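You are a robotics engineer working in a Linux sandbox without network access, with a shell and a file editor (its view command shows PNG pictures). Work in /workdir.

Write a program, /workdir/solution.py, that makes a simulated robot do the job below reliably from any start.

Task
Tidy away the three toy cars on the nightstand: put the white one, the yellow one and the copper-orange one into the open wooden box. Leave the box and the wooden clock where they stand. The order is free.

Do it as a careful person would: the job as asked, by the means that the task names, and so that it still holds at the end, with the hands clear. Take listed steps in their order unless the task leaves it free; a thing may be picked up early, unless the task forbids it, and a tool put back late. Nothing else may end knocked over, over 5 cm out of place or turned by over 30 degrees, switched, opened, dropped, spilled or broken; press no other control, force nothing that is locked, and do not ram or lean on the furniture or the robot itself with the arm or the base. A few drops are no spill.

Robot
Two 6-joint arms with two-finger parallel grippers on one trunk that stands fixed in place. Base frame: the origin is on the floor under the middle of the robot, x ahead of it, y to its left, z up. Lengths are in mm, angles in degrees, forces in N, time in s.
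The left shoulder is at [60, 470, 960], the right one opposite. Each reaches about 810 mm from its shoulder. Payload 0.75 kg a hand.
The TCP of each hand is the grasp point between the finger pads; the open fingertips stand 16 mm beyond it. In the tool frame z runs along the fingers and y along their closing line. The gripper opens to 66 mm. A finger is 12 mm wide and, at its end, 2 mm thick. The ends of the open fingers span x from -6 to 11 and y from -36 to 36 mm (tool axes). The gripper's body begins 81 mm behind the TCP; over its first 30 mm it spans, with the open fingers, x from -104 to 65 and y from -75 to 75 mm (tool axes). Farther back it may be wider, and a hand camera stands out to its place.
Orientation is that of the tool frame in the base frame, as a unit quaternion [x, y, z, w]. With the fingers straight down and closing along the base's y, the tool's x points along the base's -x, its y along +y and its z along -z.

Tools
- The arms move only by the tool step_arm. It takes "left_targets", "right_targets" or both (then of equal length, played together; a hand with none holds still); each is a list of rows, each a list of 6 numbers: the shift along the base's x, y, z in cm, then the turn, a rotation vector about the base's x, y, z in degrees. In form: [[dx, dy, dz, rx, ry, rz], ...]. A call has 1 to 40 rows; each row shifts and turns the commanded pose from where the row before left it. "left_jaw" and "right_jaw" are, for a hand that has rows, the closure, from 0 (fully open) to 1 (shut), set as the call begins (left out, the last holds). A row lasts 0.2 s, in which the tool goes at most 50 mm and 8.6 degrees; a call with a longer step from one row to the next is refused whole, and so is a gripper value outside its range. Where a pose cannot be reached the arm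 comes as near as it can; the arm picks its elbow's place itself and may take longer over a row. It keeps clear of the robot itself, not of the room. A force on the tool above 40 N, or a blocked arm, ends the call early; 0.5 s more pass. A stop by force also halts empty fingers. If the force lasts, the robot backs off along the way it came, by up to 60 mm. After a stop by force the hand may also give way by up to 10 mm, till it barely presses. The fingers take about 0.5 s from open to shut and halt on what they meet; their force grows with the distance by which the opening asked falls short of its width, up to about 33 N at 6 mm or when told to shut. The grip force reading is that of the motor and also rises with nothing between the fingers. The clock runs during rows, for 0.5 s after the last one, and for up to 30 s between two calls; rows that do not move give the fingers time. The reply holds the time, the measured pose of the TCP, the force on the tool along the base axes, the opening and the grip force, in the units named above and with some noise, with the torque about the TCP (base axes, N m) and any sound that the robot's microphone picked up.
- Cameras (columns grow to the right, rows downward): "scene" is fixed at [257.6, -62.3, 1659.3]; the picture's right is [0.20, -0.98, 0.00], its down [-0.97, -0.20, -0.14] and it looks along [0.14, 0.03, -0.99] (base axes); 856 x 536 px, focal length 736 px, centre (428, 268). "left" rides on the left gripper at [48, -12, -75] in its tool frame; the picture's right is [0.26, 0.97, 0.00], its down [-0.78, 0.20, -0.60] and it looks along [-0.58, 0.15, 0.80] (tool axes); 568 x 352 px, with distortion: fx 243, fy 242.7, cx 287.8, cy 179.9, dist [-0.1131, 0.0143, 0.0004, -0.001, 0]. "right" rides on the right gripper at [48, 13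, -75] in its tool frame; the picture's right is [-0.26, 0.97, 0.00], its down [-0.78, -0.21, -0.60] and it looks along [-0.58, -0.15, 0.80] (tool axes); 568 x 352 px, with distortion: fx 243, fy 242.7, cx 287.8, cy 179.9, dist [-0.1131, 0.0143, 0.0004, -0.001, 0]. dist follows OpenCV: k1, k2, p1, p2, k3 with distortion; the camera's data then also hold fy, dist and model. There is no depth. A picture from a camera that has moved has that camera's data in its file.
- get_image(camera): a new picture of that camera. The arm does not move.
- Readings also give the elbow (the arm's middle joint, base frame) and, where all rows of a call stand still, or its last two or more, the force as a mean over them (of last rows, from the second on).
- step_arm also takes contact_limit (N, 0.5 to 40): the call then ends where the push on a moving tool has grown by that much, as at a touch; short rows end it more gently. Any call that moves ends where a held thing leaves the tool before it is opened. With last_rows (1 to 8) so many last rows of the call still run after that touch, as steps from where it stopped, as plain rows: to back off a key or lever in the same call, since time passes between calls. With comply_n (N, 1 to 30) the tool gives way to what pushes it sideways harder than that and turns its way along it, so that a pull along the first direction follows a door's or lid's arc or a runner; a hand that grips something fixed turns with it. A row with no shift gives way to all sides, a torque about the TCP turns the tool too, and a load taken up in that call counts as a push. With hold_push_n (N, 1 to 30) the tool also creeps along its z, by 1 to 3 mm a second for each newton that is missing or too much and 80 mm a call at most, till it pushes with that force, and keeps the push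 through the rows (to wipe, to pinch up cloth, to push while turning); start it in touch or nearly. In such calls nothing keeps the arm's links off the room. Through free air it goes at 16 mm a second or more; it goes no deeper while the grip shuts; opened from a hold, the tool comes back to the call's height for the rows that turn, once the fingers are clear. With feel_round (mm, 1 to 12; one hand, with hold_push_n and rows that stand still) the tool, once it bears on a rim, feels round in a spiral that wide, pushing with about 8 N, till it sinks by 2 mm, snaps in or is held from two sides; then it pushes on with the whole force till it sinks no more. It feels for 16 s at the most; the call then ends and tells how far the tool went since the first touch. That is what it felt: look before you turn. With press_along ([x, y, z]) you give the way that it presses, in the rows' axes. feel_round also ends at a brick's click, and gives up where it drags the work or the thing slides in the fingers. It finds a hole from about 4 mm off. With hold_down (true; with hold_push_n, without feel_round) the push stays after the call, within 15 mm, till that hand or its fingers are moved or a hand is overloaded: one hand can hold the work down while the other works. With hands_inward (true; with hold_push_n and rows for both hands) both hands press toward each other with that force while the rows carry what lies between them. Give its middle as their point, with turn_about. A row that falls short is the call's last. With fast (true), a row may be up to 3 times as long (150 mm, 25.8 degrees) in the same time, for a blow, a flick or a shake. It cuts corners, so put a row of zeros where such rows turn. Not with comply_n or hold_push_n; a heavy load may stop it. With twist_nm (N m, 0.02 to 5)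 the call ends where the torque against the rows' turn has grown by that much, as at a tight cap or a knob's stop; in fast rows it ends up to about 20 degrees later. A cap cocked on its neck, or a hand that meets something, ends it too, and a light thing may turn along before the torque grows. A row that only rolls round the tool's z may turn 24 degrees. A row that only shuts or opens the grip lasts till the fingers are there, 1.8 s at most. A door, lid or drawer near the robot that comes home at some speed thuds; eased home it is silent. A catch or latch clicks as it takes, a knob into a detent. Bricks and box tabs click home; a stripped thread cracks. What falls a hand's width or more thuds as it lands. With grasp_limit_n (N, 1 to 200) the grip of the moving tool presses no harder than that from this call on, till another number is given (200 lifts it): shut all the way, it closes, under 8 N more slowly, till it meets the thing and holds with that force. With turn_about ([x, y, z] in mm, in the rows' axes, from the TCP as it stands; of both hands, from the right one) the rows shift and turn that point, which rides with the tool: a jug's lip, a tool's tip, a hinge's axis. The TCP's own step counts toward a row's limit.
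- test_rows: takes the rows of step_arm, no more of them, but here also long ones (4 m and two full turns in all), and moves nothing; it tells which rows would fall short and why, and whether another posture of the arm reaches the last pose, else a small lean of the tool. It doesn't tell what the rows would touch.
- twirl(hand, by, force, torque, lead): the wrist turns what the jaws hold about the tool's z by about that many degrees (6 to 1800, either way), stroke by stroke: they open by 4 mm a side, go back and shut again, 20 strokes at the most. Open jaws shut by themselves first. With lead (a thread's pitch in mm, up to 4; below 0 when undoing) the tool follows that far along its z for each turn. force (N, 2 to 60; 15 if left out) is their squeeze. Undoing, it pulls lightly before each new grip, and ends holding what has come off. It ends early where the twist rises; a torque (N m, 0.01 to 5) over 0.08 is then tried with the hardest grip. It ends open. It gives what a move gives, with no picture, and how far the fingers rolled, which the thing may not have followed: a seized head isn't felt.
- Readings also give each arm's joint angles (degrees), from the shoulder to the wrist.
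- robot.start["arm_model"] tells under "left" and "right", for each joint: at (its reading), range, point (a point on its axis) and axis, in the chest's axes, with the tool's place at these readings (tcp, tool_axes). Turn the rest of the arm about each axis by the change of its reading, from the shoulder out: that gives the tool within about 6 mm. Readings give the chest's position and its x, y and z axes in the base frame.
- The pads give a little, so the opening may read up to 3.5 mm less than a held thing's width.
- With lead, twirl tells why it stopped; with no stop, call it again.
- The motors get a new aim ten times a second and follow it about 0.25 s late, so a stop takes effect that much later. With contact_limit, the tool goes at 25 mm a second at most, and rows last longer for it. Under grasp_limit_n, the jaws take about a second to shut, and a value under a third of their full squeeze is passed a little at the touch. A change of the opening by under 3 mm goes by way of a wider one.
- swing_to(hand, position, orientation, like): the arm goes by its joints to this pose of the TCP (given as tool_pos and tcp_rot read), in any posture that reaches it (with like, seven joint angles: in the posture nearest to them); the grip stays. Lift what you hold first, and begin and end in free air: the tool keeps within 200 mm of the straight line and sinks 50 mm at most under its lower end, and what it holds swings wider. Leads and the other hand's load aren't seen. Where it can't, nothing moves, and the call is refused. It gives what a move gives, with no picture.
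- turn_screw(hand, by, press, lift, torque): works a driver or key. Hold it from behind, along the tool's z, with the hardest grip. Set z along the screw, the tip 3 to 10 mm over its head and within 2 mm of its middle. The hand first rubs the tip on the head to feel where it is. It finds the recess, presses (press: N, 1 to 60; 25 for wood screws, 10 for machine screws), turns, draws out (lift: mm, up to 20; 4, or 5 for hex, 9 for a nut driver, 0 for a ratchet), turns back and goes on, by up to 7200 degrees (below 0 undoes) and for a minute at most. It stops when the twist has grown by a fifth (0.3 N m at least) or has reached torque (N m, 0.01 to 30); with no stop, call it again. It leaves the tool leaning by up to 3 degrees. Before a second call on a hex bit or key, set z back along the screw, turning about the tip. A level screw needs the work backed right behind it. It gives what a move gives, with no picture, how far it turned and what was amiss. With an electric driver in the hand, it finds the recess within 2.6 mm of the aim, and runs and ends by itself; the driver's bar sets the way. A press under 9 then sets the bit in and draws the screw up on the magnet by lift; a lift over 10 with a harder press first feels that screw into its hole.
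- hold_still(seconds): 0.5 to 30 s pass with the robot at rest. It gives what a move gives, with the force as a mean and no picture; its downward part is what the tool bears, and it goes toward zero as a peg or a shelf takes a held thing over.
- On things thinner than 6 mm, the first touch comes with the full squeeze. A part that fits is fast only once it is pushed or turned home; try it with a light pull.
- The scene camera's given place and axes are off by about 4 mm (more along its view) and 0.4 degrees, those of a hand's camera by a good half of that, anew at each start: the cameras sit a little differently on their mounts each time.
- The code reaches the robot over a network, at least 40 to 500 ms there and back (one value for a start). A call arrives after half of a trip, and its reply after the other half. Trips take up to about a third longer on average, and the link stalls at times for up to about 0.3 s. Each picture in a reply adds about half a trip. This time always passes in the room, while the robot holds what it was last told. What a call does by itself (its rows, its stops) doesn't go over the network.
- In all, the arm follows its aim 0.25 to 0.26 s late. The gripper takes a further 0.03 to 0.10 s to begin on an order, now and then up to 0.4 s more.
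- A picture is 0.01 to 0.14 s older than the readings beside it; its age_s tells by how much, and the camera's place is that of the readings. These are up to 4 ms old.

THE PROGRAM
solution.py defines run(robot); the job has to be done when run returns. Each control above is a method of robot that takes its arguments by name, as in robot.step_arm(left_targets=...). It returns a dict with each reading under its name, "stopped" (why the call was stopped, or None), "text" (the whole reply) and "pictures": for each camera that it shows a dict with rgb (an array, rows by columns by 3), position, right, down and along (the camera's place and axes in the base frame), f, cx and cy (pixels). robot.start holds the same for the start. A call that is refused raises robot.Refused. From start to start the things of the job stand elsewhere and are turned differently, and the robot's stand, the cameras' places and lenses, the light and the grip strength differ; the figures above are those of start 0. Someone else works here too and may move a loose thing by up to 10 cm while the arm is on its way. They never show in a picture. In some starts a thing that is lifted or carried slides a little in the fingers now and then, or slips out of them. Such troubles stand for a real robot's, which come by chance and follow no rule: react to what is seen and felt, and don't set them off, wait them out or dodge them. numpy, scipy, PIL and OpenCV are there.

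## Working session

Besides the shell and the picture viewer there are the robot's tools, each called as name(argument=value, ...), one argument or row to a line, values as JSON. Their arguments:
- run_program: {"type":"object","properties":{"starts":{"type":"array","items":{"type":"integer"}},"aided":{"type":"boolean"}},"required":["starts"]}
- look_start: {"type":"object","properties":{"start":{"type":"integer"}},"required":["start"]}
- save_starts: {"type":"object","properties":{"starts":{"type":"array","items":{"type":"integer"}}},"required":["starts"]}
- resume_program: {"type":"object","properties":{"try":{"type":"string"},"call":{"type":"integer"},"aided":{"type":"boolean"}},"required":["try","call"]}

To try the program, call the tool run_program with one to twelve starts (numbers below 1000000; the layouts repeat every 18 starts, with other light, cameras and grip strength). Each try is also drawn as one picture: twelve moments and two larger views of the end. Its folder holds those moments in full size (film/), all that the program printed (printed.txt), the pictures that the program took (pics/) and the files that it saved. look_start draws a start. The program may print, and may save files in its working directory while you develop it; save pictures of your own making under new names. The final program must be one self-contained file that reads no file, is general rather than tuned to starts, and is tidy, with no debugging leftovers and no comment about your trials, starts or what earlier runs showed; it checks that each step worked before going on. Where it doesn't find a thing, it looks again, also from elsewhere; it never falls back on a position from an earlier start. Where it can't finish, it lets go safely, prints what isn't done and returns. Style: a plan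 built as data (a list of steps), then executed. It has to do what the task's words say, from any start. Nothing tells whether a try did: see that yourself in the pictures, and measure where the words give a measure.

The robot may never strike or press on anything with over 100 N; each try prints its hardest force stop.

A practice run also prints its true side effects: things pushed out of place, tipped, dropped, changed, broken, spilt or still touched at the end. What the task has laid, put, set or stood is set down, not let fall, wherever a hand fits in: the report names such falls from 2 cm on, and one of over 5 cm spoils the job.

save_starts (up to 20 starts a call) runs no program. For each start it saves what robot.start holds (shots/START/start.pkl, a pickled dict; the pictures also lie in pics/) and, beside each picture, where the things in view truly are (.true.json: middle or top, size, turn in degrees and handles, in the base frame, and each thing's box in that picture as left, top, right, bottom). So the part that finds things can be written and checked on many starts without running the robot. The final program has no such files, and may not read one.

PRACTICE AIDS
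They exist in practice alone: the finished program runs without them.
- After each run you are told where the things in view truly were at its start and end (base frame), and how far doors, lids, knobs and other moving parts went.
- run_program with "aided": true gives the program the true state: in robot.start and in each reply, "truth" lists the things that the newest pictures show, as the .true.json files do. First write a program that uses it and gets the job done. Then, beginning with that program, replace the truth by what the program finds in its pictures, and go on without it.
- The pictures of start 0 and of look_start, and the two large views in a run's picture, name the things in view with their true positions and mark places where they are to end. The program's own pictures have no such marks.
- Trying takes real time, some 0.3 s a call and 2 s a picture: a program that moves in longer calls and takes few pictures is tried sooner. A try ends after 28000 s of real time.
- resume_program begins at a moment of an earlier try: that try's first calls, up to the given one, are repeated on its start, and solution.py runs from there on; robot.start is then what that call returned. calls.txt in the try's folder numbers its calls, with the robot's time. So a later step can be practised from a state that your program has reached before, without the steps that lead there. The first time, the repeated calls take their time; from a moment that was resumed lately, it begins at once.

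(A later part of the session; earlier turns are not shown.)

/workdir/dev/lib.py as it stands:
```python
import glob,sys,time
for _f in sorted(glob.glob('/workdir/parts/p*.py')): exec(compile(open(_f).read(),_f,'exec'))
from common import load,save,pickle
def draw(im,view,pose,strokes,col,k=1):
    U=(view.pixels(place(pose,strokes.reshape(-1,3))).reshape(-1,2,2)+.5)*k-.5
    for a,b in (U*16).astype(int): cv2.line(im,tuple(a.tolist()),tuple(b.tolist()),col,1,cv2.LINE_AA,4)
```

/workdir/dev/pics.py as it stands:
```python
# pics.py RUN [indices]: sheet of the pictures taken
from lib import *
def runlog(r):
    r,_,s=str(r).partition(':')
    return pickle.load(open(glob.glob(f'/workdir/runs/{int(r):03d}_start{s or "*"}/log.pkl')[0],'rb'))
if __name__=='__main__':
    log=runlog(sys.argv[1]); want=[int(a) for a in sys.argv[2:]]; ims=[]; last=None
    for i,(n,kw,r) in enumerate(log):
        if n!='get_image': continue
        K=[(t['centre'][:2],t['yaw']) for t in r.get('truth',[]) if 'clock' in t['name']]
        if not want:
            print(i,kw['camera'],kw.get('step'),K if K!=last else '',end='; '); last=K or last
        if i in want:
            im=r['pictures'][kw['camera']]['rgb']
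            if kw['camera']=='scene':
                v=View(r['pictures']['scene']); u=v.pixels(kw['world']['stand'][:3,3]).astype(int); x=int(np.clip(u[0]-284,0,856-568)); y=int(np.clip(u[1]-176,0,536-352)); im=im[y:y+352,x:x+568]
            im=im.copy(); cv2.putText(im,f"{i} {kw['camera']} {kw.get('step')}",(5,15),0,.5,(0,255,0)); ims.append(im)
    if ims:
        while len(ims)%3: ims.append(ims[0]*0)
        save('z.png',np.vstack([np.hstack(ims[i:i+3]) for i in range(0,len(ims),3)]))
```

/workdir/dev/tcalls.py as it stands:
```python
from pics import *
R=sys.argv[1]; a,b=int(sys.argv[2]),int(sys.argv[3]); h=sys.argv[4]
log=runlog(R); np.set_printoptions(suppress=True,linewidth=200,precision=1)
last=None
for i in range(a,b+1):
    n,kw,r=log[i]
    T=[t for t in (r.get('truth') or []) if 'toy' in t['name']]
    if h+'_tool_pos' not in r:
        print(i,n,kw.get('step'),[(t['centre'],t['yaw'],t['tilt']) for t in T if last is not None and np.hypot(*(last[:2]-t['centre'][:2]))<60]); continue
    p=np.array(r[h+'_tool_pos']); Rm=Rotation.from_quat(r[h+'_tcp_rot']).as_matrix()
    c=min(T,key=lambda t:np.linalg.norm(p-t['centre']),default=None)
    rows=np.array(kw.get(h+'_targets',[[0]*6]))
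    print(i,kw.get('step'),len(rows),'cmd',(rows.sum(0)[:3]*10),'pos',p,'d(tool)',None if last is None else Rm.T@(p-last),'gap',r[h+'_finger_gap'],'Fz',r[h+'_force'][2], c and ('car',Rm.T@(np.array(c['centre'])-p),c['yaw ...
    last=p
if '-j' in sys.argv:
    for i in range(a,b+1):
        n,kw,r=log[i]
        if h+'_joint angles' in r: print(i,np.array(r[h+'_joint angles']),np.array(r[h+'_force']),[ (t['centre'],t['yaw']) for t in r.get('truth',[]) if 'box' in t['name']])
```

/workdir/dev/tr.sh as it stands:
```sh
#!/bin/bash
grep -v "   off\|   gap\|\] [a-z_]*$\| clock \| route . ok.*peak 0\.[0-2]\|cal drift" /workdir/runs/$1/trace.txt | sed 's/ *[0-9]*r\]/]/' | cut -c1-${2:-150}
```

run_program(
  starts=[76,77,78,79,80,81,82,83,84,85,86,88],
  aided=true,
)

```text
start 76: the program ran to its end; ended at 464 s after 190 calls; force stops 0; side effects: none; picture: runs/017_start76/film.png
truly, at the start (base frame, mm): toy car middle [314.0, -33.0, 703.0], turned 154.0 degrees; wooden box middle [497.0, -205.0, 724.0], turned 81.0 degrees; toy car middle [492.0, 70.0, 703.0], turned -175.0 degrees; toy car middle [361.0, -384.0, 703.0], turned -79.0 degrees; wooden clock middle [616.0, -401.0, 791.0], turned -90.0 degrees; cage pendant middle [470.0, -130.0, 1248.0], turned -90.0 degrees; rear wheel middle [357.0, -363.0, 697.0], turned to 0.0 degrees (shut 0.0, open 360.0); front wheel middle [365.0, -405.0, 697.0], turned to 0.0 degrees (shut 0.0, open 360.0); front wheel middle [295.0, -24.0, 697.0], turned to 0.0 degrees (shut 0.0, open 360.0); rear wheel middle [333.0, -42.0, 697.0], turned to 0.0 degrees (shut 0.0, open 360.0); front wheel middle [471.0, 68.0, 697.0], turned to -0.0 degrees (shut 0.0, open 360.0); rear wheel middle [513.0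, 72.0, 697.0], turned to -0.0 degrees (shut 0.0, open 360.0)
truly, at the end (base frame, mm): toy car middle [499.0, -206.0, 711.0], turned -96.0 degrees; wooden box middle [497.0, -205.0, 724.0], turned 81.0 degrees; toy car middle [451.0, -190.0, 711.0], turned -104.0 degrees; toy car middle [555.0, -206.0, 711.0], turned -116.0 degrees; wooden clock middle [616.0, -401.0, 791.0], turned -90.0 degrees; front wheel middle [446.0, -210.0, 705.0], turned to -8.8 degrees (shut 0.0, open 360.0); front wheel middle [497.0, -227.0, 705.0], turned to -9.5 degrees (shut 0.0, open 360.0)
truly, parts that move: rear wheel turns from 0 (shut) to 360 (open) degrees: 0 at the start, 0 to 0 on the way, 0 at the end; front wheel turns from 0 (shut) to 360 (open) degrees: 0 at the start, 0 to 0 on the way, 0 at the end; front wheel turns from 0 (shut) to 360 (open) degrees: 0 at the start, 0 to 0 on the way, 0 at the end; rear wheel turns from 0 (shut) to 360 (open) degrees: 0 at the start, 0 to 0 on the way, 0 at the end; front wheel turns from 0 (shut) to 360 (open) degrees: -0 at the start, -0 to -0 on the way, -0 at the end; rear wheel turns from 0 (shut) to 360 (open) degrees: -0 at the start, -0 to -0 on the way, -0 at the end; front wheel turns from 0 (shut) to 360 (open) degrees: 0 at the start, -9.5 to 134 on the way, -9.5 at the end; rear wheel turns from 0 (shut) to 360 (open) degrees: 0 at the start, -16.9 to 148.9 on the way, -10.8 at the end
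Trouble: the yellow car is not where it should be
All three cars are in the box.

start 77: the program ran to its end; ended at 609 s after 201 calls; force stops 0; side effects: none; picture: runs/017_start77/film.png
truly, at the start (base frame, mm): toy car middle [300.0, 39.0, 703.0], turned -136.0 degrees; wooden box middle [414.0, -141.0, 724.0], turned 95.0 degrees; toy car middle [466.0, 46.0, 703.0], turned -56.0 degrees; toy car middle [437.0, -394.0, 703.0], turned 36.0 degrees; wooden clock middle [616.0, -327.0, 791.0], turned -90.0 degrees; cage pendant middle [470.0, -130.0, 1248.0], turned -90.0 degrees; front wheel middle [454.0, -382.0, 697.0], turned to 0.0 degrees (shut 0.0, open 360.0); rear wheel middle [420.0, -406.0, 697.0], turned to 0.0 degrees (shut 0.0, open 360.0); front wheel middle [285.0, 24.0, 697.0], turned to 0.0 degrees (shut 0.0, open 360.0); rear wheel middle [315.0, 54.0, 697.0], turned to 0.0 degrees (shut 0.0, open 360.0); rear wheel middle [454.0, 63.0, 697.0], turned to -0.0 degrees (shut 0.0, open 360.0); front wheel middle [478.0, 29.0, 697.0], turned to -0.0 degrees (shut 0.0, open 360.0)
truly, at the end (base frame, mm): toy car middle [408.0, -133.0, 711.0], turned -108.0 degrees; wooden box middle [414.0, -141.0, 724.0], turned 95.0 degrees; toy car middle [470.0, -26.0, 703.0], turned 2.0 degrees; toy car middle [360.0, -145.0, 711.0], turned -89.0 degrees; cage pendant middle [470.0, -130.0, 1248.0], turned -90.0 degrees; wooden clock middle [616.0, -327.0, 791.0], turned -90.0 degrees; front wheel middle [361.0, -166.0, 705.0], turned to 9.4 degrees (shut 0.0, open 360.0)
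truly, parts that move: front wheel turns from 0 (shut) to 360 (open) degrees: 0 at the start, 0 to 0 on the way, 0 at the end; rear wheel turns from 0 (shut) to 360 (open) degrees: 0 at the start, 0 to 0 on the way, 0 at the end; front wheel turns from 0 (shut) to 360 (open) degrees: 0 at the start, 0 to 0 on the way, -0 at the end; rear wheel turns from 0 (shut) to 360 (open) degrees: 0 at the start, 0 to 0 on the way, -0 at the end; rear wheel turns from 0 (shut) to 360 (open) degrees: -0 at the start, -0 to -0 on the way, -0 at the end; front wheel turns from 0 (shut) to 360 (open) degrees: -0 at the start, -0 to -0 on the way, -0 at the end; front wheel turns from 0 (shut) to 360 (open) degrees: 0 at the start, 0 to 9.6 on the way, 9.4 at the end; rear wheel turns from 0 (shut) to 360 (open) degrees: 0 at the start, -32.6 to 43.6 on the way, 43.6 at the end
Trouble: the copper car slipped out of the fingers
Trouble: the left hand did not get hold of the copper car
Trouble: the copper car is not where it should be
Not done. Cars not seen in the box: copper.

start 78: the program ran to its end; ended at 389 s after 176 calls; force stops 0; side effects: none; picture: runs/017_start78/film.png
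truly, at the start (base frame, mm): toy car middle [393.0, 9.0, 703.0], turned 48.0 degrees; wooden box middle [418.0, -136.0, 724.0], turned 104.0 degrees; toy car middle [516.0, 77.0, 703.0], turned -18.0 degrees; toy car middle [574.0, -287.0, 703.0], turned 99.0 degrees; front wheel middle [407.0, 24.0, 697.0], turned to 0.0 degrees (shut 0.0, open 360.0); cage pendant middle [520.0, -130.0, 1248.0], turned -90.0 degrees; rear wheel middle [379.0, -7.0, 697.0], turned to 0.0 degrees (shut 0.0, open 360.0); rear wheel middle [496.0, 83.0, 697.0], turned to -0.0 degrees (shut 0.0, open 360.0); front wheel middle [536.0, 71.0, 697.0], turned to -0.0 degrees (shut 0.0, open 360.0)
truly, at the end (base frame, mm): toy car middle [417.0, -110.0, 711.0], turned 60.0 degrees; wooden box middle [418.0, -136.0, 724.0], turned 104.0 degrees; toy car middle [374.0, -166.0, 711.0], turned 178.0 degrees; toy car middle [472.0, -136.0, 711.0], turned 169.0 degrees; front wheel middle [353.0, -166.0, 705.0], turned to 14.8 degrees (shut 0.0, open 360.0); rear wheel middle [395.0, -167.0, 705.0], turned to -11.2 degrees (shut 0.0, open 360.0); wooden clock middle [666.0, -312.0, 791.0], turned -90.0 degrees; rear wheel middle [407.0, -129.0, 705.0], turned to -164.3 degrees (shut 0.0, open 360.0)
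truly, parts that move: front wheel turns from 0 (shut) to 360 (open) degrees: 0 at the start, 0 to 0 on the way, 0 at the end; rear wheel turns from 0 (shut) to 360 (open) degrees: 0 at the start, -1.5 to 0 on the way, -1.5 at the end; rear wheel turns from 0 (shut) to 360 (open) degrees: -0 at the start, -0 to -0 on the way, -0 at the end; front wheel turns from 0 (shut) to 360 (open) degrees: -0 at the start, -0 to -0 on the way, -0 at the end; rear wheel turns from 0 (shut) to 360 (open) degrees: 0 at the start, -161.7 to 0 on the way, -161.7 at the end; front wheel turns from 0 (shut) to 360 (open) degrees: 0 at the start, 0 to 14.8 on the way, 14.8 at the end; top nightstand drawer slides from 0 (shut) to 250 (open) mm: -0 at the start, -0 to -0 on the way, -0 at the end; front wheel turns from 0 (shut) to 360 (open) degrees: 0 at the start, 0 to 0 on the way, 0 at the end
Trouble: the white car is not where it should be
All three cars are in the box.

start 79: the program ran to its end; ended at 512 s after 225 calls; force stops 0; side effects: none; picture: runs/017_start79/film.png
truly, at the start (base frame, mm): toy car middle [354.0, -84.0, 703.0], turned 108.0 degrees; wooden box middle [514.0, -128.0, 724.0], turned -16.0 degrees; toy car middle [518.0, 57.0, 703.0], turned -61.0 degrees; toy car middle [521.0, -307.0, 703.0], turned -161.0 degrees; cage pendant middle [470.0, -130.0, 1248.0], turned -90.0 degrees; front wheel middle [347.0, -64.0, 697.0], turned to 0.0 degrees (shut 0.0, open 360.0); rear wheel middle [361.0, -104.0, 697.0], turned to 0.0 degrees (shut 0.0, open 360.0); rear wheel middle [508.0, 75.0, 697.0], turned to -0.0 degrees (shut 0.0, open 360.0); front wheel middle [528.0, 39.0, 697.0], turned to -0.0 degrees (shut 0.0,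 open 360.0)
truly, at the end (base frame, mm): toy car middle [527.0, -144.0, 711.0], turned -26.0 degrees; wooden box middle [514.0, -128.0, 724.0], turned -16.0 degrees; toy car middle [545.0, -81.0, 711.0], turned -6.0 degrees; toy car middle [509.0, -183.0, 711.0], turned 162.0 degrees; wooden clock middle [616.0, -340.0, 791.0], turned -90.0 degrees; front wheel middle [489.0, -177.0, 705.0], turned to -11.6 degrees (shut 0.0, open 360.0); cage pendant middle [470.0, -130.0, 1248.0], turned -90.0 degrees; rear wheel middle [529.0, -189.0, 705.0], turned to -37.5 degrees (shut 0.0, open 360.0); rear wheel middle [508.0, -134.0, 705.0], turned to 1029.9 degrees (shut 0.0, open 360.0); front wheel middle [546.0, -153.0, 705.0], turned to 1074.7 degrees (shut 0.0, open 360.0)
truly, parts that move: front wheel turns from 0 (shut) to 360 (open) degrees: 0 at the start, 0 to 0 on the way, 0 at the end; rear wheel turns from 0 (shut) to 360 (open) degrees: 0 at the start, 0 to 0 on the way, 0 at the end; rear wheel turns from 0 (shut) to 360 (open) degrees: -0 at the start, -0 to -0 on the way, -0 at the end; front wheel turns from 0 (shut) to 360 (open) degrees: -0 at the start, -0 to -0 on the way, -0 at the end; rear wheel turns from 0 (shut) to 360 (open) degrees: -0 at the start, -0 to -0 on the way, 0 at the end; front wheel turns from 0 (shut) to 360 (open) degrees: 0 at the start, 0 to 0 on the way, 0 at the end; rear wheel turns from 0 (shut) to 360 (open) degrees: 0 at the start, 0 to 0 on the way, 0 at the end; front wheel turns from 0 (shut) to 360 (open) degrees: 0 at the start, 0 to 0 on the way, 0 at the end
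Trouble: the white car is not where it should be
Trouble: the white car is not where it should be
All three cars are in the box.

start 80: the program ran to its end; ended at 360 s after 149 calls; force stops 0; side effects: none; picture: runs/017_start80/film.png
truly, at the start (base frame, mm): toy car middle [319.0, 64.0, 703.0], turned 165.0 degrees; wooden box middle [432.0, -162.0, 724.0], turned 116.0 degrees; toy car middle [561.0, 46.0, 703.0], turned -166.0 degrees; toy car middle [478.0, -415.0, 703.0], turned -37.0 degrees; rear wheel middle [339.0, 58.0, 697.0], turned to 0.0 degrees (shut 0.0, open 360.0); cage pendant middle [470.0, -130.0, 1248.0], turned -90.0 degrees; front wheel middle [299.0, 70.0, 697.0], turned to 0.0 degrees (shut 0.0, open 360.0); wooden clock middle [616.0, -323.0, 791.0], turned -90.0 degrees; front wheel middle [541.0, 41.0, 697.0], turned to -0.0 degrees (shut 0.0, open 360.0); rear wheel middle [461.0, -402.0, 697.0], turned to 0.0 degrees (shut 0.0, open 360.0); front wheel middle [495.0, -428.0, 697.0], turned to 0.0 degrees (shut 0.0, open 360.0); rear wheel middle [581.0, 51.0, 697.0], turned to -0.0 degrees (shut 0.0, open 360.0)
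truly, at the end (base frame, mm): toy car middle [426.0, -141.0, 711.0], turned -139.0 degrees; wooden box middle [432.0, -162.0, 724.0], turned 116.0 degrees; toy car middle [495.0, -149.0, 711.0], turned 173.0 degrees; toy car middle [385.0, -194.0, 711.0], turned 132.0 degrees; rear wheel middle [399.0, -209.0, 705.0], turned to -9.3 degrees (shut 0.0, open 360.0); wooden clock middle [616.0, -323.0, 791.0], turned -90.0 degrees; front wheel middle [371.0, -178.0, 705.0], turned to 13.6 degrees (shut 0.0, open 360.0); front wheel middle [410.0, -155.0, 705.0], turned to 19.0 degrees (shut 0.0, open 360.0)
truly, parts that move: rear wheel turns from 0 (shut) to 360 (open) degrees: 0 at the start, 0 to 0 on the way, 0 at the end; front wheel turns from 0 (shut) to 360 (open) degrees: 0 at the start, 0 to 0 on the way, 0 at the end; front wheel turns from 0 (shut) to 360 (open) degrees: -0 at the start, -0 to -0 on the way, -0 at the end; rear wheel turns from 0 (shut) to 360 (open) degrees: 0 at the start, 0 to 0 on the way, 0 at the end; front wheel turns from 0 (shut) to 360 (open) degrees: 0 at the start, 0 to 0 on the way, 0 at the end; rear wheel turns from 0 (shut) to 360 (open) degrees: -0 at the start, -0 to -0 on the way, -0 at the end; top nightstand drawer slides from 0 (shut) to 250 (open) mm: -0 at the start, -0 to -0 on the way, -0 at the end; middle nightstand drawer slides from 0 (shut) to 250 (open) mm: 0 at the start, 0 to 0 on the way, 0 at the end
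Trouble: the copper car is not where it should be
All three cars are in the box.

start 81: the program ran to its end; ended at 415 s after 161 calls; force stops 0; side effects: none; picture: runs/017_start81/film.png
truly, at the start (base frame, mm): toy car middle [254.0, 357.0, 703.0], turned -141.0 degrees; wooden box middle [439.0, 202.0, 724.0], turned 101.0 degrees; toy car middle [412.0, 409.0, 703.0], turned -148.0 degrees; toy car middle [588.0, 70.0, 703.0], turned -152.0 degrees; cage pendant middle [459.0, 276.0, 1248.0], turned -45.0 degrees; front wheel middle [394.0, 398.0, 697.0], turned to -0.0 degrees (shut 0.0, open 360.0); rear wheel middle [429.0, 420.0, 697.0], turned to -0.0 degrees (shut 0.0, open 360.0); rear wheel middle [270.0, 370.0, 697.0], turned to 0.0 degrees (shut 0.0, open 360.0); front wheel middle [238.0, 344.0, 697.0], turned to 0.0 degrees (shut 0.0, open 360.0); front wheel middle [569.0, 60.0, 697.0], turned to 0.0 degrees (shut 0.0, open 360.0); rear wheel middle [606.0, 80.0, 697.0], turned to 0.0 degrees (shut 0.0, open 360.0)
truly, at the end (base frame, mm): toy car middle [423.0, 165.0, 711.0], turned -1.0 degrees; wooden box middle [438.0, 196.0, 724.0], turned 102.0 degrees; toy car middle [393.0, 210.0, 711.0], turned -162.0 degrees; toy car middle [483.0, 213.0, 711.0], turned -163.0 degrees; cage pendant middle [459.0, 276.0, 1248.0], turned -45.0 degrees; star cushion middle [527.0, -683.0, 755.0]
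truly, parts that move: front wheel turns from 0 (shut) to 360 (open) degrees: -0 at the start, -0 to -0 on the way, -0 at the end; rear wheel turns from 0 (shut) to 360 (open) degrees: -0 at the start, -0 to -0 on the way, -0 at the end; rear wheel turns from 0 (shut) to 360 (open) degrees: 0 at the start, 0 to 0 on the way, 0 at the end; front wheel turns from 0 (shut) to 360 (open) degrees: 0 at the start, 0 to 0 on the way, 0 at the end; front wheel turns from 0 (shut) to 360 (open) degrees: 0 at the start, 0 to 0 on the way, 0 at the end; rear wheel turns from 0 (shut) to 360 (open) degrees: 0 at the start, 0 to 0 on the way, 0 at the end; top nightstand drawer slides from 0 (shut) to 250 (open) mm: -0 at the start, -0 to -0 on the way, -0 at the end; middle nightstand drawer slides from 0 (shut) to 250 (open) mm: 0 at the start, 0 to 0 on the way, 0 at the end
Trouble: the copper car is not where it should be
All three cars are in the box.

start 82: the program ran to its end; ended at 392 s after 159 calls; force stops 0; side effects: none; picture: runs/017_start82/film.png
truly, at the start (base frame, mm): toy car middle [329.0, 24.0, 703.0], turned -108.0 degrees; wooden box middle [344.0, -190.0, 724.0], turned 0.0 degrees; toy car middle [457.0, 41.0, 703.0], turned -38.0 degrees; toy car middle [479.0, -284.0, 703.0], turned 36.0 degrees; cage pendant middle [470.0, -130.0, 1248.0], turned -90.0 degrees; wooden clock middle [570.0, -372.0, 791.0], turned -90.0 degrees; rear wheel middle [462.0, -296.0, 697.0], turned to 0.0 degrees (shut 0.0, open 360.0); rear wheel middle [335.0, 44.0, 697.0], turned to 0.0 degrees (shut 0.0, open 360.0); front wheel middle [323.0, 4.0, 697.0], turned to 0.0 degrees (shut 0.0, open 360.0); front wheel middle [496.0, -272.0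, 697.0], turned to 0.0 degrees (shut 0.0, open 360.0); rear wheel middle [440.0, 54.0, 697.0], turned to -0.0 degrees (shut 0.0, open 360.0); front wheel middle [474.0, 28.0, 697.0], turned to -0.0 degrees (shut 0.0, open 360.0)
truly, at the end (base frame, mm): toy car middle [336.0, -120.0, 711.0], turned -173.0 degrees; wooden box middle [344.0, -190.0, 724.0], turned 0.0 degrees; toy car middle [613.0, -12.0, 703.0], turned 2.0 degrees; toy car middle [345.0, -181.0, 711.0], turned 16.0 degrees; wooden clock middle [570.0, -372.0, 791.0], turned -90.0 degrees; rear wheel middle [324.0, -186.0, 705.0], turned to 78.7 degrees (shut 0.0, open 360.0); front wheel middle [365.0, -175.0, 705.0], turned to 43.0 degrees (shut 0.0, open 360.0); front wheel middle [315.0, -123.0, 705.0], turned to 18.2 degrees (shut 0.0, open 360.0); rear wheel middle [357.0, -118.0, 705.0], turned to -13.5 degrees (shut 0.0, open 360.0); cage pendant middle [470.0, -130.0, 1248.0], turned -90.0 degrees
truly, parts that move: rear wheel turns from 0 (shut) to 360 (open) degrees: 0 at the start, 0 to 0 on the way, 0 at the end; rear wheel turns from 0 (shut) to 360 (open) degrees: 0 at the start, 0 to 0 on the way, 0 at the end; front wheel turns from 0 (shut) to 360 (open) degrees: 0 at the start, 0 to 0 on the way, 0 at the end; front wheel turns from 0 (shut) to 360 (open) degrees: 0 at the start, 0 to 0 on the way, 0 at the end; rear wheel turns from 0 (shut) to 360 (open) degrees: -0 at the start, -0 to -0 on the way, -0 at the end; front wheel turns from 0 (shut) to 360 (open) degrees: -0 at the start, -0 to 0.2 on the way, 0.2 at the end; rear wheel turns from 0 (shut) to 360 (open) degrees: 0 at the start, 0 to 0 on the way, 0 at the end; front wheel turns from 0 (shut) to 360 (open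) degrees: 0 at the start, 0 to 0 on the way, 0 at the end
Trouble: the copper car slipped out of the fingers
Trouble: the copper car slipped out of the fingers
Trouble: the copper car is not where it should be
Not done. Cars not seen in the box: copper.

start 83: the program ran to its end; ended at 685 s after 267 calls; force stops 0; side effects: none; picture: runs/017_start83/film.png
truly, at the start (base frame, mm): toy car middle [304.0, 5.0, 703.0], turned -98.0 degrees; wooden box middle [402.0, -223.0, 724.0], turned 81.0 degrees; toy car middle [464.0, 31.0, 703.0], turned -124.0 degrees; toy car middle [472.0, -346.0, 703.0], turned 12.0 degrees; wooden clock middle [566.0, -372.0, 791.0], turned -90.0 degrees; cage pendant middle [470.0, -130.0, 1248.0], turned -90.0 degrees; rear wheel middle [451.0, -350.0, 697.0], turned to 0.0 degrees (shut 0.0, open 360.0); front wheel middle [493.0, -342.0, 697.0], turned to 0.0 degrees (shut 0.0, open 360.0); rear wheel middle [307.0, 26.0, 697.0], turned to 0.0 degrees (shut 0.0, open 360.0); front wheel middle [301.0, -16.0, 697.0], turned to 0.0 degrees (shut 0.0, open 360.0); front wheel middle [452.0, 14.0, 697.0], turned to -0.0 degrees (shut 0.0, open 360.0); rear wheel middle [476.0, 48.0, 697.0], turned to -0.0 degrees (shut 0.0, open 360.0)
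truly, at the end (base frame, mm): toy car middle [342.0, -206.0, 707.0], turned -58.0 degrees; wooden box middle [402.0, -223.0, 724.0], turned 81.0 degrees; toy car middle [398.0, -224.0, 711.0], turned 87.0 degrees; toy car middle [453.0, -224.0, 711.0], turned 83.0 degrees; wooden clock middle [566.0, -372.0, 791.0], turned -90.0 degrees; front wheel middle [353.0, -224.0, 712.0], turned to 196.8 degrees (shut 0.0, open 360.0); rear wheel middle [397.0, -245.0, 705.0], turned to 5.4 degrees (shut 0.0, open 360.0); rear wheel middle [450.0, -245.0, 705.0], turned to 21.2 degrees (shut 0.0, open 360.0); rear wheel middle [331.0, -189.0, 713.0], turned to -13.7 degrees (shut 0.0, open 360.0); front wheel middle [399.0, -203.0, 705.0], turned to 5.2 degrees (shut 0.0, open 360.0); front wheel middle [455.0, -203.0, 705.0], turned to 35.0 degrees (shut 0.0, open 360.0); cage pendant middle [470.0, -130.0, 1248.0], turned -90.0 degrees
truly, parts that move: rear wheel turns from 0 (shut) to 360 (open) degrees: 0 at the start, -0.4 to 0.4 on the way, -0.4 at the end; front wheel turns from 0 (shut) to 360 (open) degrees: 0 at the start, 0 to 0.2 on the way, 0.2 at the end; rear wheel turns from 0 (shut) to 360 (open) degrees: 0 at the start, 0 to 0 on the way, 0 at the end; front wheel turns from 0 (shut) to 360 (open) degrees: 0 at the start, 0 to 0 on the way, 0 at the end; front wheel turns from 0 (shut) to 360 (open) degrees: -0 at the start, -0 to -0 on the way, -0 at the end; rear wheel turns from 0 (shut) to 360 (open) degrees: -0 at the start, -0 to -0 on the way, -0 at the end; front wheel turns from 0 (shut) to 360 (open) degrees: 0 at the start, 0 to 0 on the way, 0 at the end; rear wheel turns from 0 (shut) to 360 (open) degrees: 0 at the start, 0 to 0 on the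 way, 0 at the end
Trouble: the white car slipped out of the fingers
Trouble: the box is not where it should be
All three cars are in the box.

start 84: the program ran to its end; ended at 525 s after 210 calls; force stops 0; side effects: none; picture: runs/017_start84/film.png
truly, at the start (base frame, mm): toy car middle [390.0, 80.0, 703.0], turned -15.0 degrees; wooden box middle [455.0, -85.0, 724.0], turned 76.0 degrees; toy car middle [492.0, 51.0, 703.0], turned -154.0 degrees; toy car middle [464.0, -313.0, 703.0], turned 149.0 degrees; wooden clock middle [616.0, -324.0, 791.0], turned -90.0 degrees; rear wheel middle [482.0, -324.0, 697.0], turned to 0.0 degrees (shut 0.0, open 360.0); rear wheel middle [370.0, 86.0, 697.0], turned to 0.0 degrees (shut 0.0, open 360.0); front wheel middle [446.0, -302.0, 697.0], turned to 0.0 degrees (shut 0.0, open 360.0); front wheel middle [410.0, 74.0, 697.0], turned to 0.0 degrees (shut 0.0, open 360.0); front wheel middle [473.0, 42.0, 697.0], turned to -0.0 degrees (shut 0.0, open 360.0); rear wheel middle [511.0, 60.0, 697.0], turned to -0.0 degrees (shut 0.0, open 360.0); cage pendant middle [470.0, -130.0, 1248.0], turned -90.0 degrees
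truly, at the end (base frame, mm): toy car middle [448.0, -106.0, 711.0], turned -47.0 degrees; wooden box middle [455.0, -85.0, 724.0], turned 76.0 degrees; toy car middle [501.0, -78.0, 711.0], turned 177.0 degrees; toy car middle [394.0, -71.0, 711.0], turned -101.0 degrees; wooden clock middle [616.0, -324.0, 791.0], turned -90.0 degrees
truly, parts that move: rear wheel turns from 0 (shut) to 360 (open) degrees: 0 at the start, 0 to 0 on the way, 0 at the end; rear wheel turns from 0 (shut) to 360 (open) degrees: 0 at the start, 0 to 2.2 on the way, 2.2 at the end; front wheel turns from 0 (shut) to 360 (open) degrees: 0 at the start, 0 to 0 on the way, 0 at the end; front wheel turns from 0 (shut) to 360 (open) degrees: 0 at the start, 0 to 0 on the way, 0 at the end; front wheel turns from 0 (shut) to 360 (open) degrees: -0 at the start, -0 to -0 on the way, -0 at the end; rear wheel turns from 0 (shut) to 360 (open) degrees: -0 at the start, -0 to -0 on the way, -0 at the end; top nightstand drawer slides from 0 (shut) to 250 (open) mm: -0 at the start, -0 to -0 on the way, -0 at the end; middle nightstand drawer slides from 0 (shut) to 250 (open) mm: 0 at the start, 0 to 0 on the way, 0 at the end
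All three cars are in the box.

start 85: the program ran to its end; ended at 845 s after 326 calls; force stops 0; side effects: none; picture: runs/017_start85/film.png
truly, at the start (base frame, mm): toy car middle [327.0, 43.0, 703.0], turned 123.0 degrees; wooden box middle [460.0, -86.0, 724.0], turned -94.0 degrees; toy car middle [432.0, 40.0, 703.0], turned -51.0 degrees; toy car middle [479.0, -428.0, 703.0], turned -105.0 degrees; wooden clock middle [616.0, -335.0, 791.0], turned -90.0 degrees; cage pendant middle [470.0, -130.0, 1248.0], turned -90.0 degrees; rear wheel middle [484.0, -408.0, 697.0], turned to 0.0 degrees (shut 0.0, open 360.0); front wheel middle [474.0, -448.0, 697.0], turned to 0.0 degrees (shut 0.0, open 360.0); front wheel middle [315.0, 60.0, 697.0], turned to 0.0 degrees (shut 0.0, open 360.0); rear wheel middle [339.0, 25.0, 697.0], turned to 0.0 degrees (shut 0.0, open 360.0); rear wheel middle [419.0, 56.0, 697.0], turned to -0.0 degrees (shut 0.0, open 360.0); front wheel middle [445.0, 24.0, 697.0], turned to -0.0 degrees (shut 0.0, open 360.0)
truly, at the end (base frame, mm): toy car middle [451.0, -60.0, 711.0], turned 140.0 degrees; wooden box middle [460.0, -86.0, 724.0], turned -94.0 degrees; toy car middle [526.0, -73.0, 711.0], turned 26.0 degrees; toy car middle [427.0, -104.0, 711.0], turned 164.0 degrees; wooden clock middle [616.0, -335.0, 791.0], turned -90.0 degrees
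truly, parts that move: rear wheel turns from 0 (shut) to 360 (open) degrees: 0 at the start, 0 to 0 on the way, 0 at the end; front wheel turns from 0 (shut) to 360 (open) degrees: 0 at the start, 0 to 0 on the way, 0 at the end; front wheel turns from 0 (shut) to 360 (open) degrees: 0 at the start, 0 to 0 on the way, 0 at the end; rear wheel turns from 0 (shut) to 360 (open) degrees: 0 at the start, 0 to 0 on the way, 0 at the end; rear wheel turns from 0 (shut) to 360 (open) degrees: -0 at the start, -0 to -0 on the way, -0 at the end; front wheel turns from 0 (shut) to 360 (open) degrees: -0 at the start, -0 to -0 on the way, -0 at the end; rear wheel turns from 0 (shut) to 360 (open) degrees: 0 at the start, -185.3 to 0 on the way, -15.6 at the end; front wheel turns from 0 (shut) to 360 (open) degrees: 0 at the start, 0 to 309 on the way, 14 at the end
Trouble: the yellow car slid in the fingers
Trouble: the copper car slipped out of the fingers
Trouble: the copper car slipped out of the fingers
All three cars are in the box.

start 86: the program ran to its end; ended at 398 s after 182 calls; force stops 0; side effects: none; picture: runs/017_start86/film.png
truly, at the start (base frame, mm): toy car middle [486.0, -4.0, 703.0], turned 90.0 degrees; wooden box middle [333.0, -225.0, 724.0], turned -171.0 degrees; toy car middle [514.0, -141.0, 703.0], turned -36.0 degrees; toy car middle [482.0, -426.0, 703.0], turned 10.0 degrees; cage pendant middle [470.0, -130.0, 1248.0], turned -90.0 degrees; rear wheel middle [461.0, -430.0, 697.0], turned to 0.0 degrees (shut 0.0, open 360.0); front wheel middle [503.0, -423.0, 697.0], turned to 0.0 degrees (shut 0.0, open 360.0); wooden clock middle [616.0, -405.0, 791.0], turned -90.0 degrees; rear wheel middle [497.0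, -129.0, 697.0], turned to -0.0 degrees (shut 0.0, open 360.0)
truly, at the end (base frame, mm): toy car middle [343.0, -217.0, 711.0], turned 6.0 degrees; wooden box middle [333.0, -225.0, 724.0], turned -171.0 degrees; toy car middle [329.0, -274.0, 711.0], turned -91.0 degrees; toy car middle [322.0, -166.0, 711.0], turned -140.0 degrees; front wheel middle [329.0, -295.0, 705.0], turned to 21.9 degrees (shut 0.0, open 360.0); rear wheel middle [330.0, -253.0, 705.0], turned to -2.9 degrees (shut 0.0, open 360.0); rear wheel middle [322.0, -220.0, 705.0], turned to 2.6 degrees (shut 0.0, open 360.0); front wheel middle [364.0, -215.0, 705.0], turned to 51.2 degrees (shut 0.0, open 360.0); front wheel middle [305.0, -180.0, 705.0], turned to -47.8 degrees (shut 0.0, open 360.0); wooden clock middle [616.0, -405.0, 791.0], turned -90.0 degrees; rear wheel middle [338.0, -153.0, 705.0], turned to -2.4 degrees (shut 0.0, open 360.0); cage pendant middle [470.0, -130.0, 1248.0], turned -90.0 degrees
truly, parts that move: rear wheel turns from 0 (shut) to 360 (open) degrees: 0 at the start, 0 to 0 on the way, 0 at the end; front wheel turns from 0 (shut) to 360 (open) degrees: 0 at the start, -47.8 to 0 on the way, -47.8 at the end; rear wheel turns from 0 (shut) to 360 (open) degrees: -0 at the start, -0 to -0 on the way, -0 at the end; rear wheel turns from 0 (shut) to 360 (open) degrees: 0 at the start, -2.4 to 0 on the way, -2.4 at the end; top nightstand drawer slides from 0 (shut) to 250 (open) mm: -0 at the start, -0 to -0 on the way, -0 at the end; rear wheel turns from 0 (shut) to 360 (open) degrees: 0 at the start, 0 to 0 on the way, 0 at the end; front wheel turns from 0 (shut) to 360 (open) degrees: 0 at the start, 0 to 0 on the way, 0 at the end; front wheel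 turns from 0 (shut) to 360 (open) degrees: 0 at the start, 0 to 0 on the way, 0 at the end
All three cars are in the box.

start 88: the program ran to its end; ended at 610 s after 265 calls; force stops 0; side effects: none; picture: runs/017_start88/film.png
truly, at the start (base frame, mm): toy car middle [361.0, 68.0, 703.0], turned -122.0 degrees; wooden box middle [424.0, -164.0, 724.0], turned 5.0 degrees; toy car middle [498.0, 45.0, 703.0], turned 6.0 degrees; toy car middle [455.0, -346.0, 703.0], turned -41.0 degrees; wooden clock middle [575.0, -372.0, 791.0], turned -90.0 degrees; front wheel middle [471.0, -360.0, 697.0], turned to 0.0 degrees (shut 0.0, open 360.0); rear wheel middle [439.0, -332.0, 697.0], turned to 0.0 degrees (shut 0.0, open 360.0); front wheel middle [350.0, 50.0, 697.0], turned to 0.0 degrees (shut 0.0, open 360.0); rear wheel middle [372.0, 86.0, 697.0], turned to 0.0 degrees (shut 0.0, open 360.0); cage pendant middle [470.0, -130.0, 1248.0], turned -90.0 degrees; rear wheel middle [477.0, 43.0, 697.0], turned to -0.0 degrees (shut 0.0, open 360.0); front wheel middle [519.0, 47.0, 697.0], turned to -0.0 degrees (shut 0.0, open 360.0)
truly, at the end (base frame, mm): toy car middle [440.0, -224.0, 711.0], turned -173.0 degrees; wooden box middle [424.0, -164.0, 724.0], turned 5.0 degrees; toy car middle [427.0, -170.0, 711.0], turned 45.0 degrees; toy car middle [425.0, -122.0, 707.0], turned 4.0 degrees; wooden clock middle [575.0, -372.0, 791.0], turned -90.0 degrees; front wheel middle [419.0, -227.0, 705.0], turned to -17.9 degrees (shut 0.0, open 360.0); rear wheel middle [460.0, -221.0, 705.0], turned to -47.1 degrees (shut 0.0, open 360.0); rear wheel middle [412.0, -185.0, 705.0], turned to 10.2 degrees (shut 0.0,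 open 360.0)
truly, parts that move: front wheel turns from 0 (shut) to 360 (open) degrees: 0 at the start, 0 to 0 on the way, 0 at the end; rear wheel turns from 0 (shut) to 360 (open) degrees: 0 at the start, 0 to 0 on the way, -0 at the end; front wheel turns from 0 (shut) to 360 (open) degrees: 0 at the start, 0 to 0 on the way, 0 at the end; rear wheel turns from 0 (shut) to 360 (open) degrees: 0 at the start, 0 to 0 on the way, 0 at the end; rear wheel turns from 0 (shut) to 360 (open) degrees: -0 at the start, -0 to -0 on the way, -0 at the end; front wheel turns from 0 (shut) to 360 (open) degrees: -0 at the start, -0 to -0 on the way, -0 at the end; top nightstand drawer slides from 0 (shut) to 250 (open) mm: -0 at the start, -0 to -0 on the way, -0 at the end; rear wheel turns from 0 (shut) to 360 (open) degrees: -1 at the start, -1 to -1 on the way, -1 at the end
Trouble: the yellow car slipped out of the fingers
Trouble: the yellow car is not where it should be
Trouble: the yellow car slipped out of the fingers
Trouble: the copper car slipped out of the fingers
All three cars are in the box.
```

```bash
cd /workdir/dev; for s in 77 82; do ./tr.sh 017_start$s 200 | grep -v "sighted box\| box (\|cars r9\|cars r27\|cars r18" | tail -n 30 | sed 's/w (.*; c (/c (/' | cut -c1-150; echo; done
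```

```text
[115  299s]    shut 0.0 -> 26.7 [-0.1 -0.2  0.7]
[116  300s]  route l ok L89 B44 K256 C88 o118 J6 peak 0.31 to [383.  54. 764.]
[117  306s] STOPPED stopped in row 9 (left hand): the held thing left the tool; the commanded pose is now the measured one
[118  307s] PRINT Trouble: the copper car slipped out of the fingers
[121  314s]  cars r0 c (473,-15,701|3) err(-3,7|1) 0.47;
[121  314s] MOVE copper left cost 0.98 skew -15 roll 5 tilt -35->-30 grip (469,-14,710|-10) rest (411,46,701|-160) relay
[127  344s]  cars r0 c (484,-20,701|-0) err(8,2|-2) 0.57;
[127  344s]  sighted (476,-17,695|1) err(-0,5|-1) in tool [ 9.9 -0.1 71.9]
[129  352s]  cars r0 c (475,-16,701|1) err(-1,6|-1) 0.60;
[129  352s]  sighted (474,-16,696|2) err(-2,6|-0) in tool [-0.7 -0.2 35.1]
[129  352s] grip gripz 706.9 restz 707.9 tilt -35->-30 cost 0.36
[143  372s]    touch True z 703.7 3.3/9 3.5/10 3.4/10 1.6/8 3.1/9 0.4/11 0.1/13 0.1/-6 -0.3/-7 -0.1/-9 0.4/-7 -1.2/-7
[144  374s]    shut 0.0 -> 11.0 [ 0.9 -2.2  6.2]
[144  374s] PRINT Trouble: the left hand did not get hold of the copper car
[145  376s]  route l ok L106 B12 K235 C-1 o94 J4 peak 2.01 to [436.  -2. 758.]
[149  387s]  cars r0 c (468,-21,701|1) err(-2,5|-1) 0.37;
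[149  387s] MOVE copper left cost 1.56 skew -20 roll 10 tilt -40->-30 grip (462,-20,711|-12) rest (411,46,701|-160) relay
[153  411s]  cars r0 c (473,-54,701|-80) err(3,-28|-82) 0.23;
[153  411s]   FAINT 0.23
[153  411s] PRINT Trouble: the copper car is not where it should be
[158  425s]  cars r0 c (468,-21,701|1) err(-2,5|-1) 0.37;
[162  444s]  cars r0 c (649,-243,701|-177) err(241,-110|-69) 0.31;
[169  472s]  cars r0 c (336,-200,701|-179) err(-24,-55|-90) 0.00;
[177  503s]  cars r0 c (462,-51,701|95) err(-8,-25|-87) 0.28;
[183  527s]  cars r0 c (344,-200,701|-177) err(-16,-55|-88) -0.00;
[188  546s]  cars r0 c (590,-261,701|25) err(182,-128|-47) 0.41;
[194  571s]  cars r0 c (585,-291,701|-89) err(177,-158|19) 0.32;
[199  594s]  cars r0 c (462,-21,701|3) err(-8,5|1) 0.40;
[201  609s] MOVE None
[201  609s] PRINT Not done. Cars not seen in the box: copper.

[ 85  220s]  cars r0 c (506,1,701|-14) err(-0,1|1) 0.83;
[ 85  220s]  sighted (506,1,703|-14) err(-0,1|1) in tool [ 1.9 -0.9 31.7]
[ 85  220s] grip gripz 710.1 restz 707.9 tilt -30->-30 cost 0.22
[ 97  232s]    touch True z 708.2 3.1/7 3.5/8 3.5/9 2.4/9 0.6/12 0.2/13 -0.2/-5 -0.1/-4 -0.2/-4 -0.2/-7
[ 98  234s]    shut 0.0 -> 26.8 [-0.9 -0.1  0.1]
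[100  240s] STOPPED stopped in row 8 (left hand): the held thing left the tool; the commanded pose is now the measured one
[101  242s] PRINT Trouble: the copper car slipped out of the fingers
[104  248s]  cars r0 c (539,-15,701|1) err(-0,-1|-1) 0.53;
[104  248s] MOVE yellow right cost 0.34 skew -10 roll -5 tilt 5->5 grip (479,-282,710|-153) rest (344,-174,709|14) BOX
[109  278s]  cars r0 y (479,-287,701|37) err(0,-3|1) 0.90;
[109  278s]  sighted (481,-284,698|37) err(2,-0|1) in tool [ 1.7 -4.6 72.8]
[111  283s]  cars r0 y (481,-285,701|37) err(2,-1|1) 0.85;
[111  283s]  sighted (483,-284,698|37) err(4,-0|1) in tool [-1.2 -1.7 33.5]
[111  283s] grip gripz 707.0 restz 715.6 tilt 5->5 cost 0.03
[123  295s]    touch True z 711.9 3.9/7 1.1/6 1.6/10 0.2/17 -0.2/-5 -0.1/-7 0.1/-7 0.1/-8 -0.7/-10
[124  297s]    shut 0.0 -> 27.0 [0.1 0.2 0.5]
[128  306s]   load 0.66 moved [ 1.4 -1.  -5.2] yaw 1 pitch 5 err(2,-2|1)
[129  317s] set_down gripz 707.0 restz 715.9 tilt 5->5 cost 0.06
[141  329s]    touch True z 724.9 3.3/6 1.6/7 3.8/6 2.1/9 0.8/11 0.1/15 -0.2/-6 -0.1/-8 0.1/-9 -1.8/-10
[145  336s]  cars r0 y (346,-182,709|17) err(1,-1|1) 0.81;
[145  336s]  sighted (348,-181,705|16) err(3,-0|-0) in tool [14.8 -9.  93.8]
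[145  336s]   PLACED wanted [-3.  8.] error [4.3 1.2] yaw -1
[148  344s]  cars r0 c (539,-15,701|1) err(-0,-1|-1) 0.53;
[148  344s] MOVE copper right cost 0.38 skew 10 roll 0 tilt 40->33 grip (534,-16,707|-169) rest (366,-240,709|-63) BOX
[153  372s]  cars r0 c (563,-15,701|2) err(-50,-3|0) 0.38;
[153  372s]   FAINT 0.32
[153  372s] PRINT Trouble: the copper car is not where it should be
[159  392s]  cars r0 c (612,-13,701|2) err(-1,-1|0) 0.49;
[159  392s] MOVE None
[159  392s] PRINT Not done. Cars not seen in the box: copper.
```

```bash
cd /workdir/dev; export OMP_NUM_THREADS=1 OPENBLAS_NUM_THREADS=1; python pics.py 17:77 121 127 129 149 153 162 177 194 199; python tcalls.py 17:77 130 145 left | cut -c1-170
```

```text
130 grip 7 cmd [15.  -4.2 -5.2] pos [465.6 -37.4 730.9] d(tool) None gap 50.3 Fz 6.7 ('car', array([-13. , -22.6,  26.1]), 2.0, 178)
131 grip 1 cmd [ 0.3 -1.  -2.4] pos [466.6 -38.  729.2] d(tool) [-0.2  0.   2.1] gap 50.3 Fz 7.5 ('car', array([-13. , -22.6,  24.1]), 2.0, 178)
132 grip 1 cmd [-0.  -0.2 -3. ] pos [466.6 -37.  725.9] d(tool) [-2.1 -1.5  2.3] gap 50.3 Fz 9.4 ('car', array([-10.8, -21.1,  21.8]), 2.0, 178)
133 grip 1 cmd [ 0.  -0.1 -3. ] pos [466.7 -36.9 722.4] d(tool) [-2.  -0.7  2.8] gap 50.3 Fz 9.7 ('car', array([ -8.8, -20.3,  19.1]), 2.0, 178)
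134 grip 1 cmd [ 0.  -0.1 -3. ] pos [466.5 -36.6 719. ] d(tool) [-2.2 -0.7  2.5] gap 50.3 Fz 9.6 ('car', array([ -6.6, -19.6,  16.7]), 2.0, 178)
135 grip 1 cmd [ 0.  -0.1 -3. ] pos [466.8 -37.3 717.4] d(tool) [-0.6  0.3  1.6] gap 50.3 Fz 7.7 ('car', array([ -5.9, -20. ,  14.9]), 2.0, 178)
136 grip 1 cmd [ 0.  -0.1 -3. ] pos [466.3 -37.3 714.3] d(tool) [-2.3 -0.4  2.2] gap 50.3 Fz 8.6 ('car', array([ -3.7, -19.7,  12.7]), 2.0, 178)
137 grip 1 cmd [ 0.  -0.1 -3. ] pos [467.2 -38.1 713.9] d(tool) [0.6 0.4 1. ] gap 50.3 Fz 11.2 ('car', array([ -4.2, -20.1,  11.6]), 2.0, 178)
138 grip 1 cmd [ 0.  -0.1 -3. ] pos [467.8 -39.3 713.8] d(tool) [0.6 0.9 0.8] gap 50.3 Fz 13.3 ('car', array([ -4.9, -21.1,  10.8]), 2.0, 178)
139 grip 1 cmd [ 3.2 -5.6 24.3] pos [468.  -39.1 713.7] d(tool) [ 0.1 -0.3  0.1] gap 50.3 Fz -5.5 ('car', array([ -5. , -20.8,  10.7]), 2.0, 178)
140 grip 1 cmd [ 0.2 -0.3  1.5] pos [468.1 -39.1 714. ] d(tool) [ 0.3  0.  -0.2] gap 50.6 Fz -7.3 ('car', array([ -5.3, -20.8,  10.9]), 2.0, 178)
141 grip 1 cmd [ 0.2 -0.3  1.5] pos [468.  -39.1 714.1] d(tool) [-0.   0.  -0.1] gap 50.6 Fz -8.6 ('car', array([ -5.2, -20.9,  11. ]), 2.0, 178)
142 grip 1 cmd [ 0.2 -0.3  1.5] pos [467.7 -38.6 713.7] d(tool) [-0.5 -0.4 -0. ] gap 50.6 Fz -6.9 ('car', array([ -4.7, -20.4,  11.1]), 2.0, 178)
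143 grip 1 cmd [ 0.2 -0.3  1.5] pos [468.6 -38.8 714.9] d(tool) [ 1.5  0.1 -0.4] gap 50.6 Fz -7.2 ('car', array([ -6.2, -20.5,  11.5]), 2.0, 178)
144 grip 4 cmd [0. 0. 0.] pos [469.5 -41.  721.1] d(tool) [ 4.8  2.8 -3.6] gap 11.0 Fz -5.1 ('car', array([-11.5, -16.9,   8.1]), 1.0, 109)
145 draw_back 4 cmd [0. 0. 0.] pos [469.9 -40.9 721.6] d(tool) [ 0.6 -0.1 -0.2] gap 38.8 Fz -5.2 ('car', array([-13.3, -17.1,   9.9]), 2.0, 120)
```

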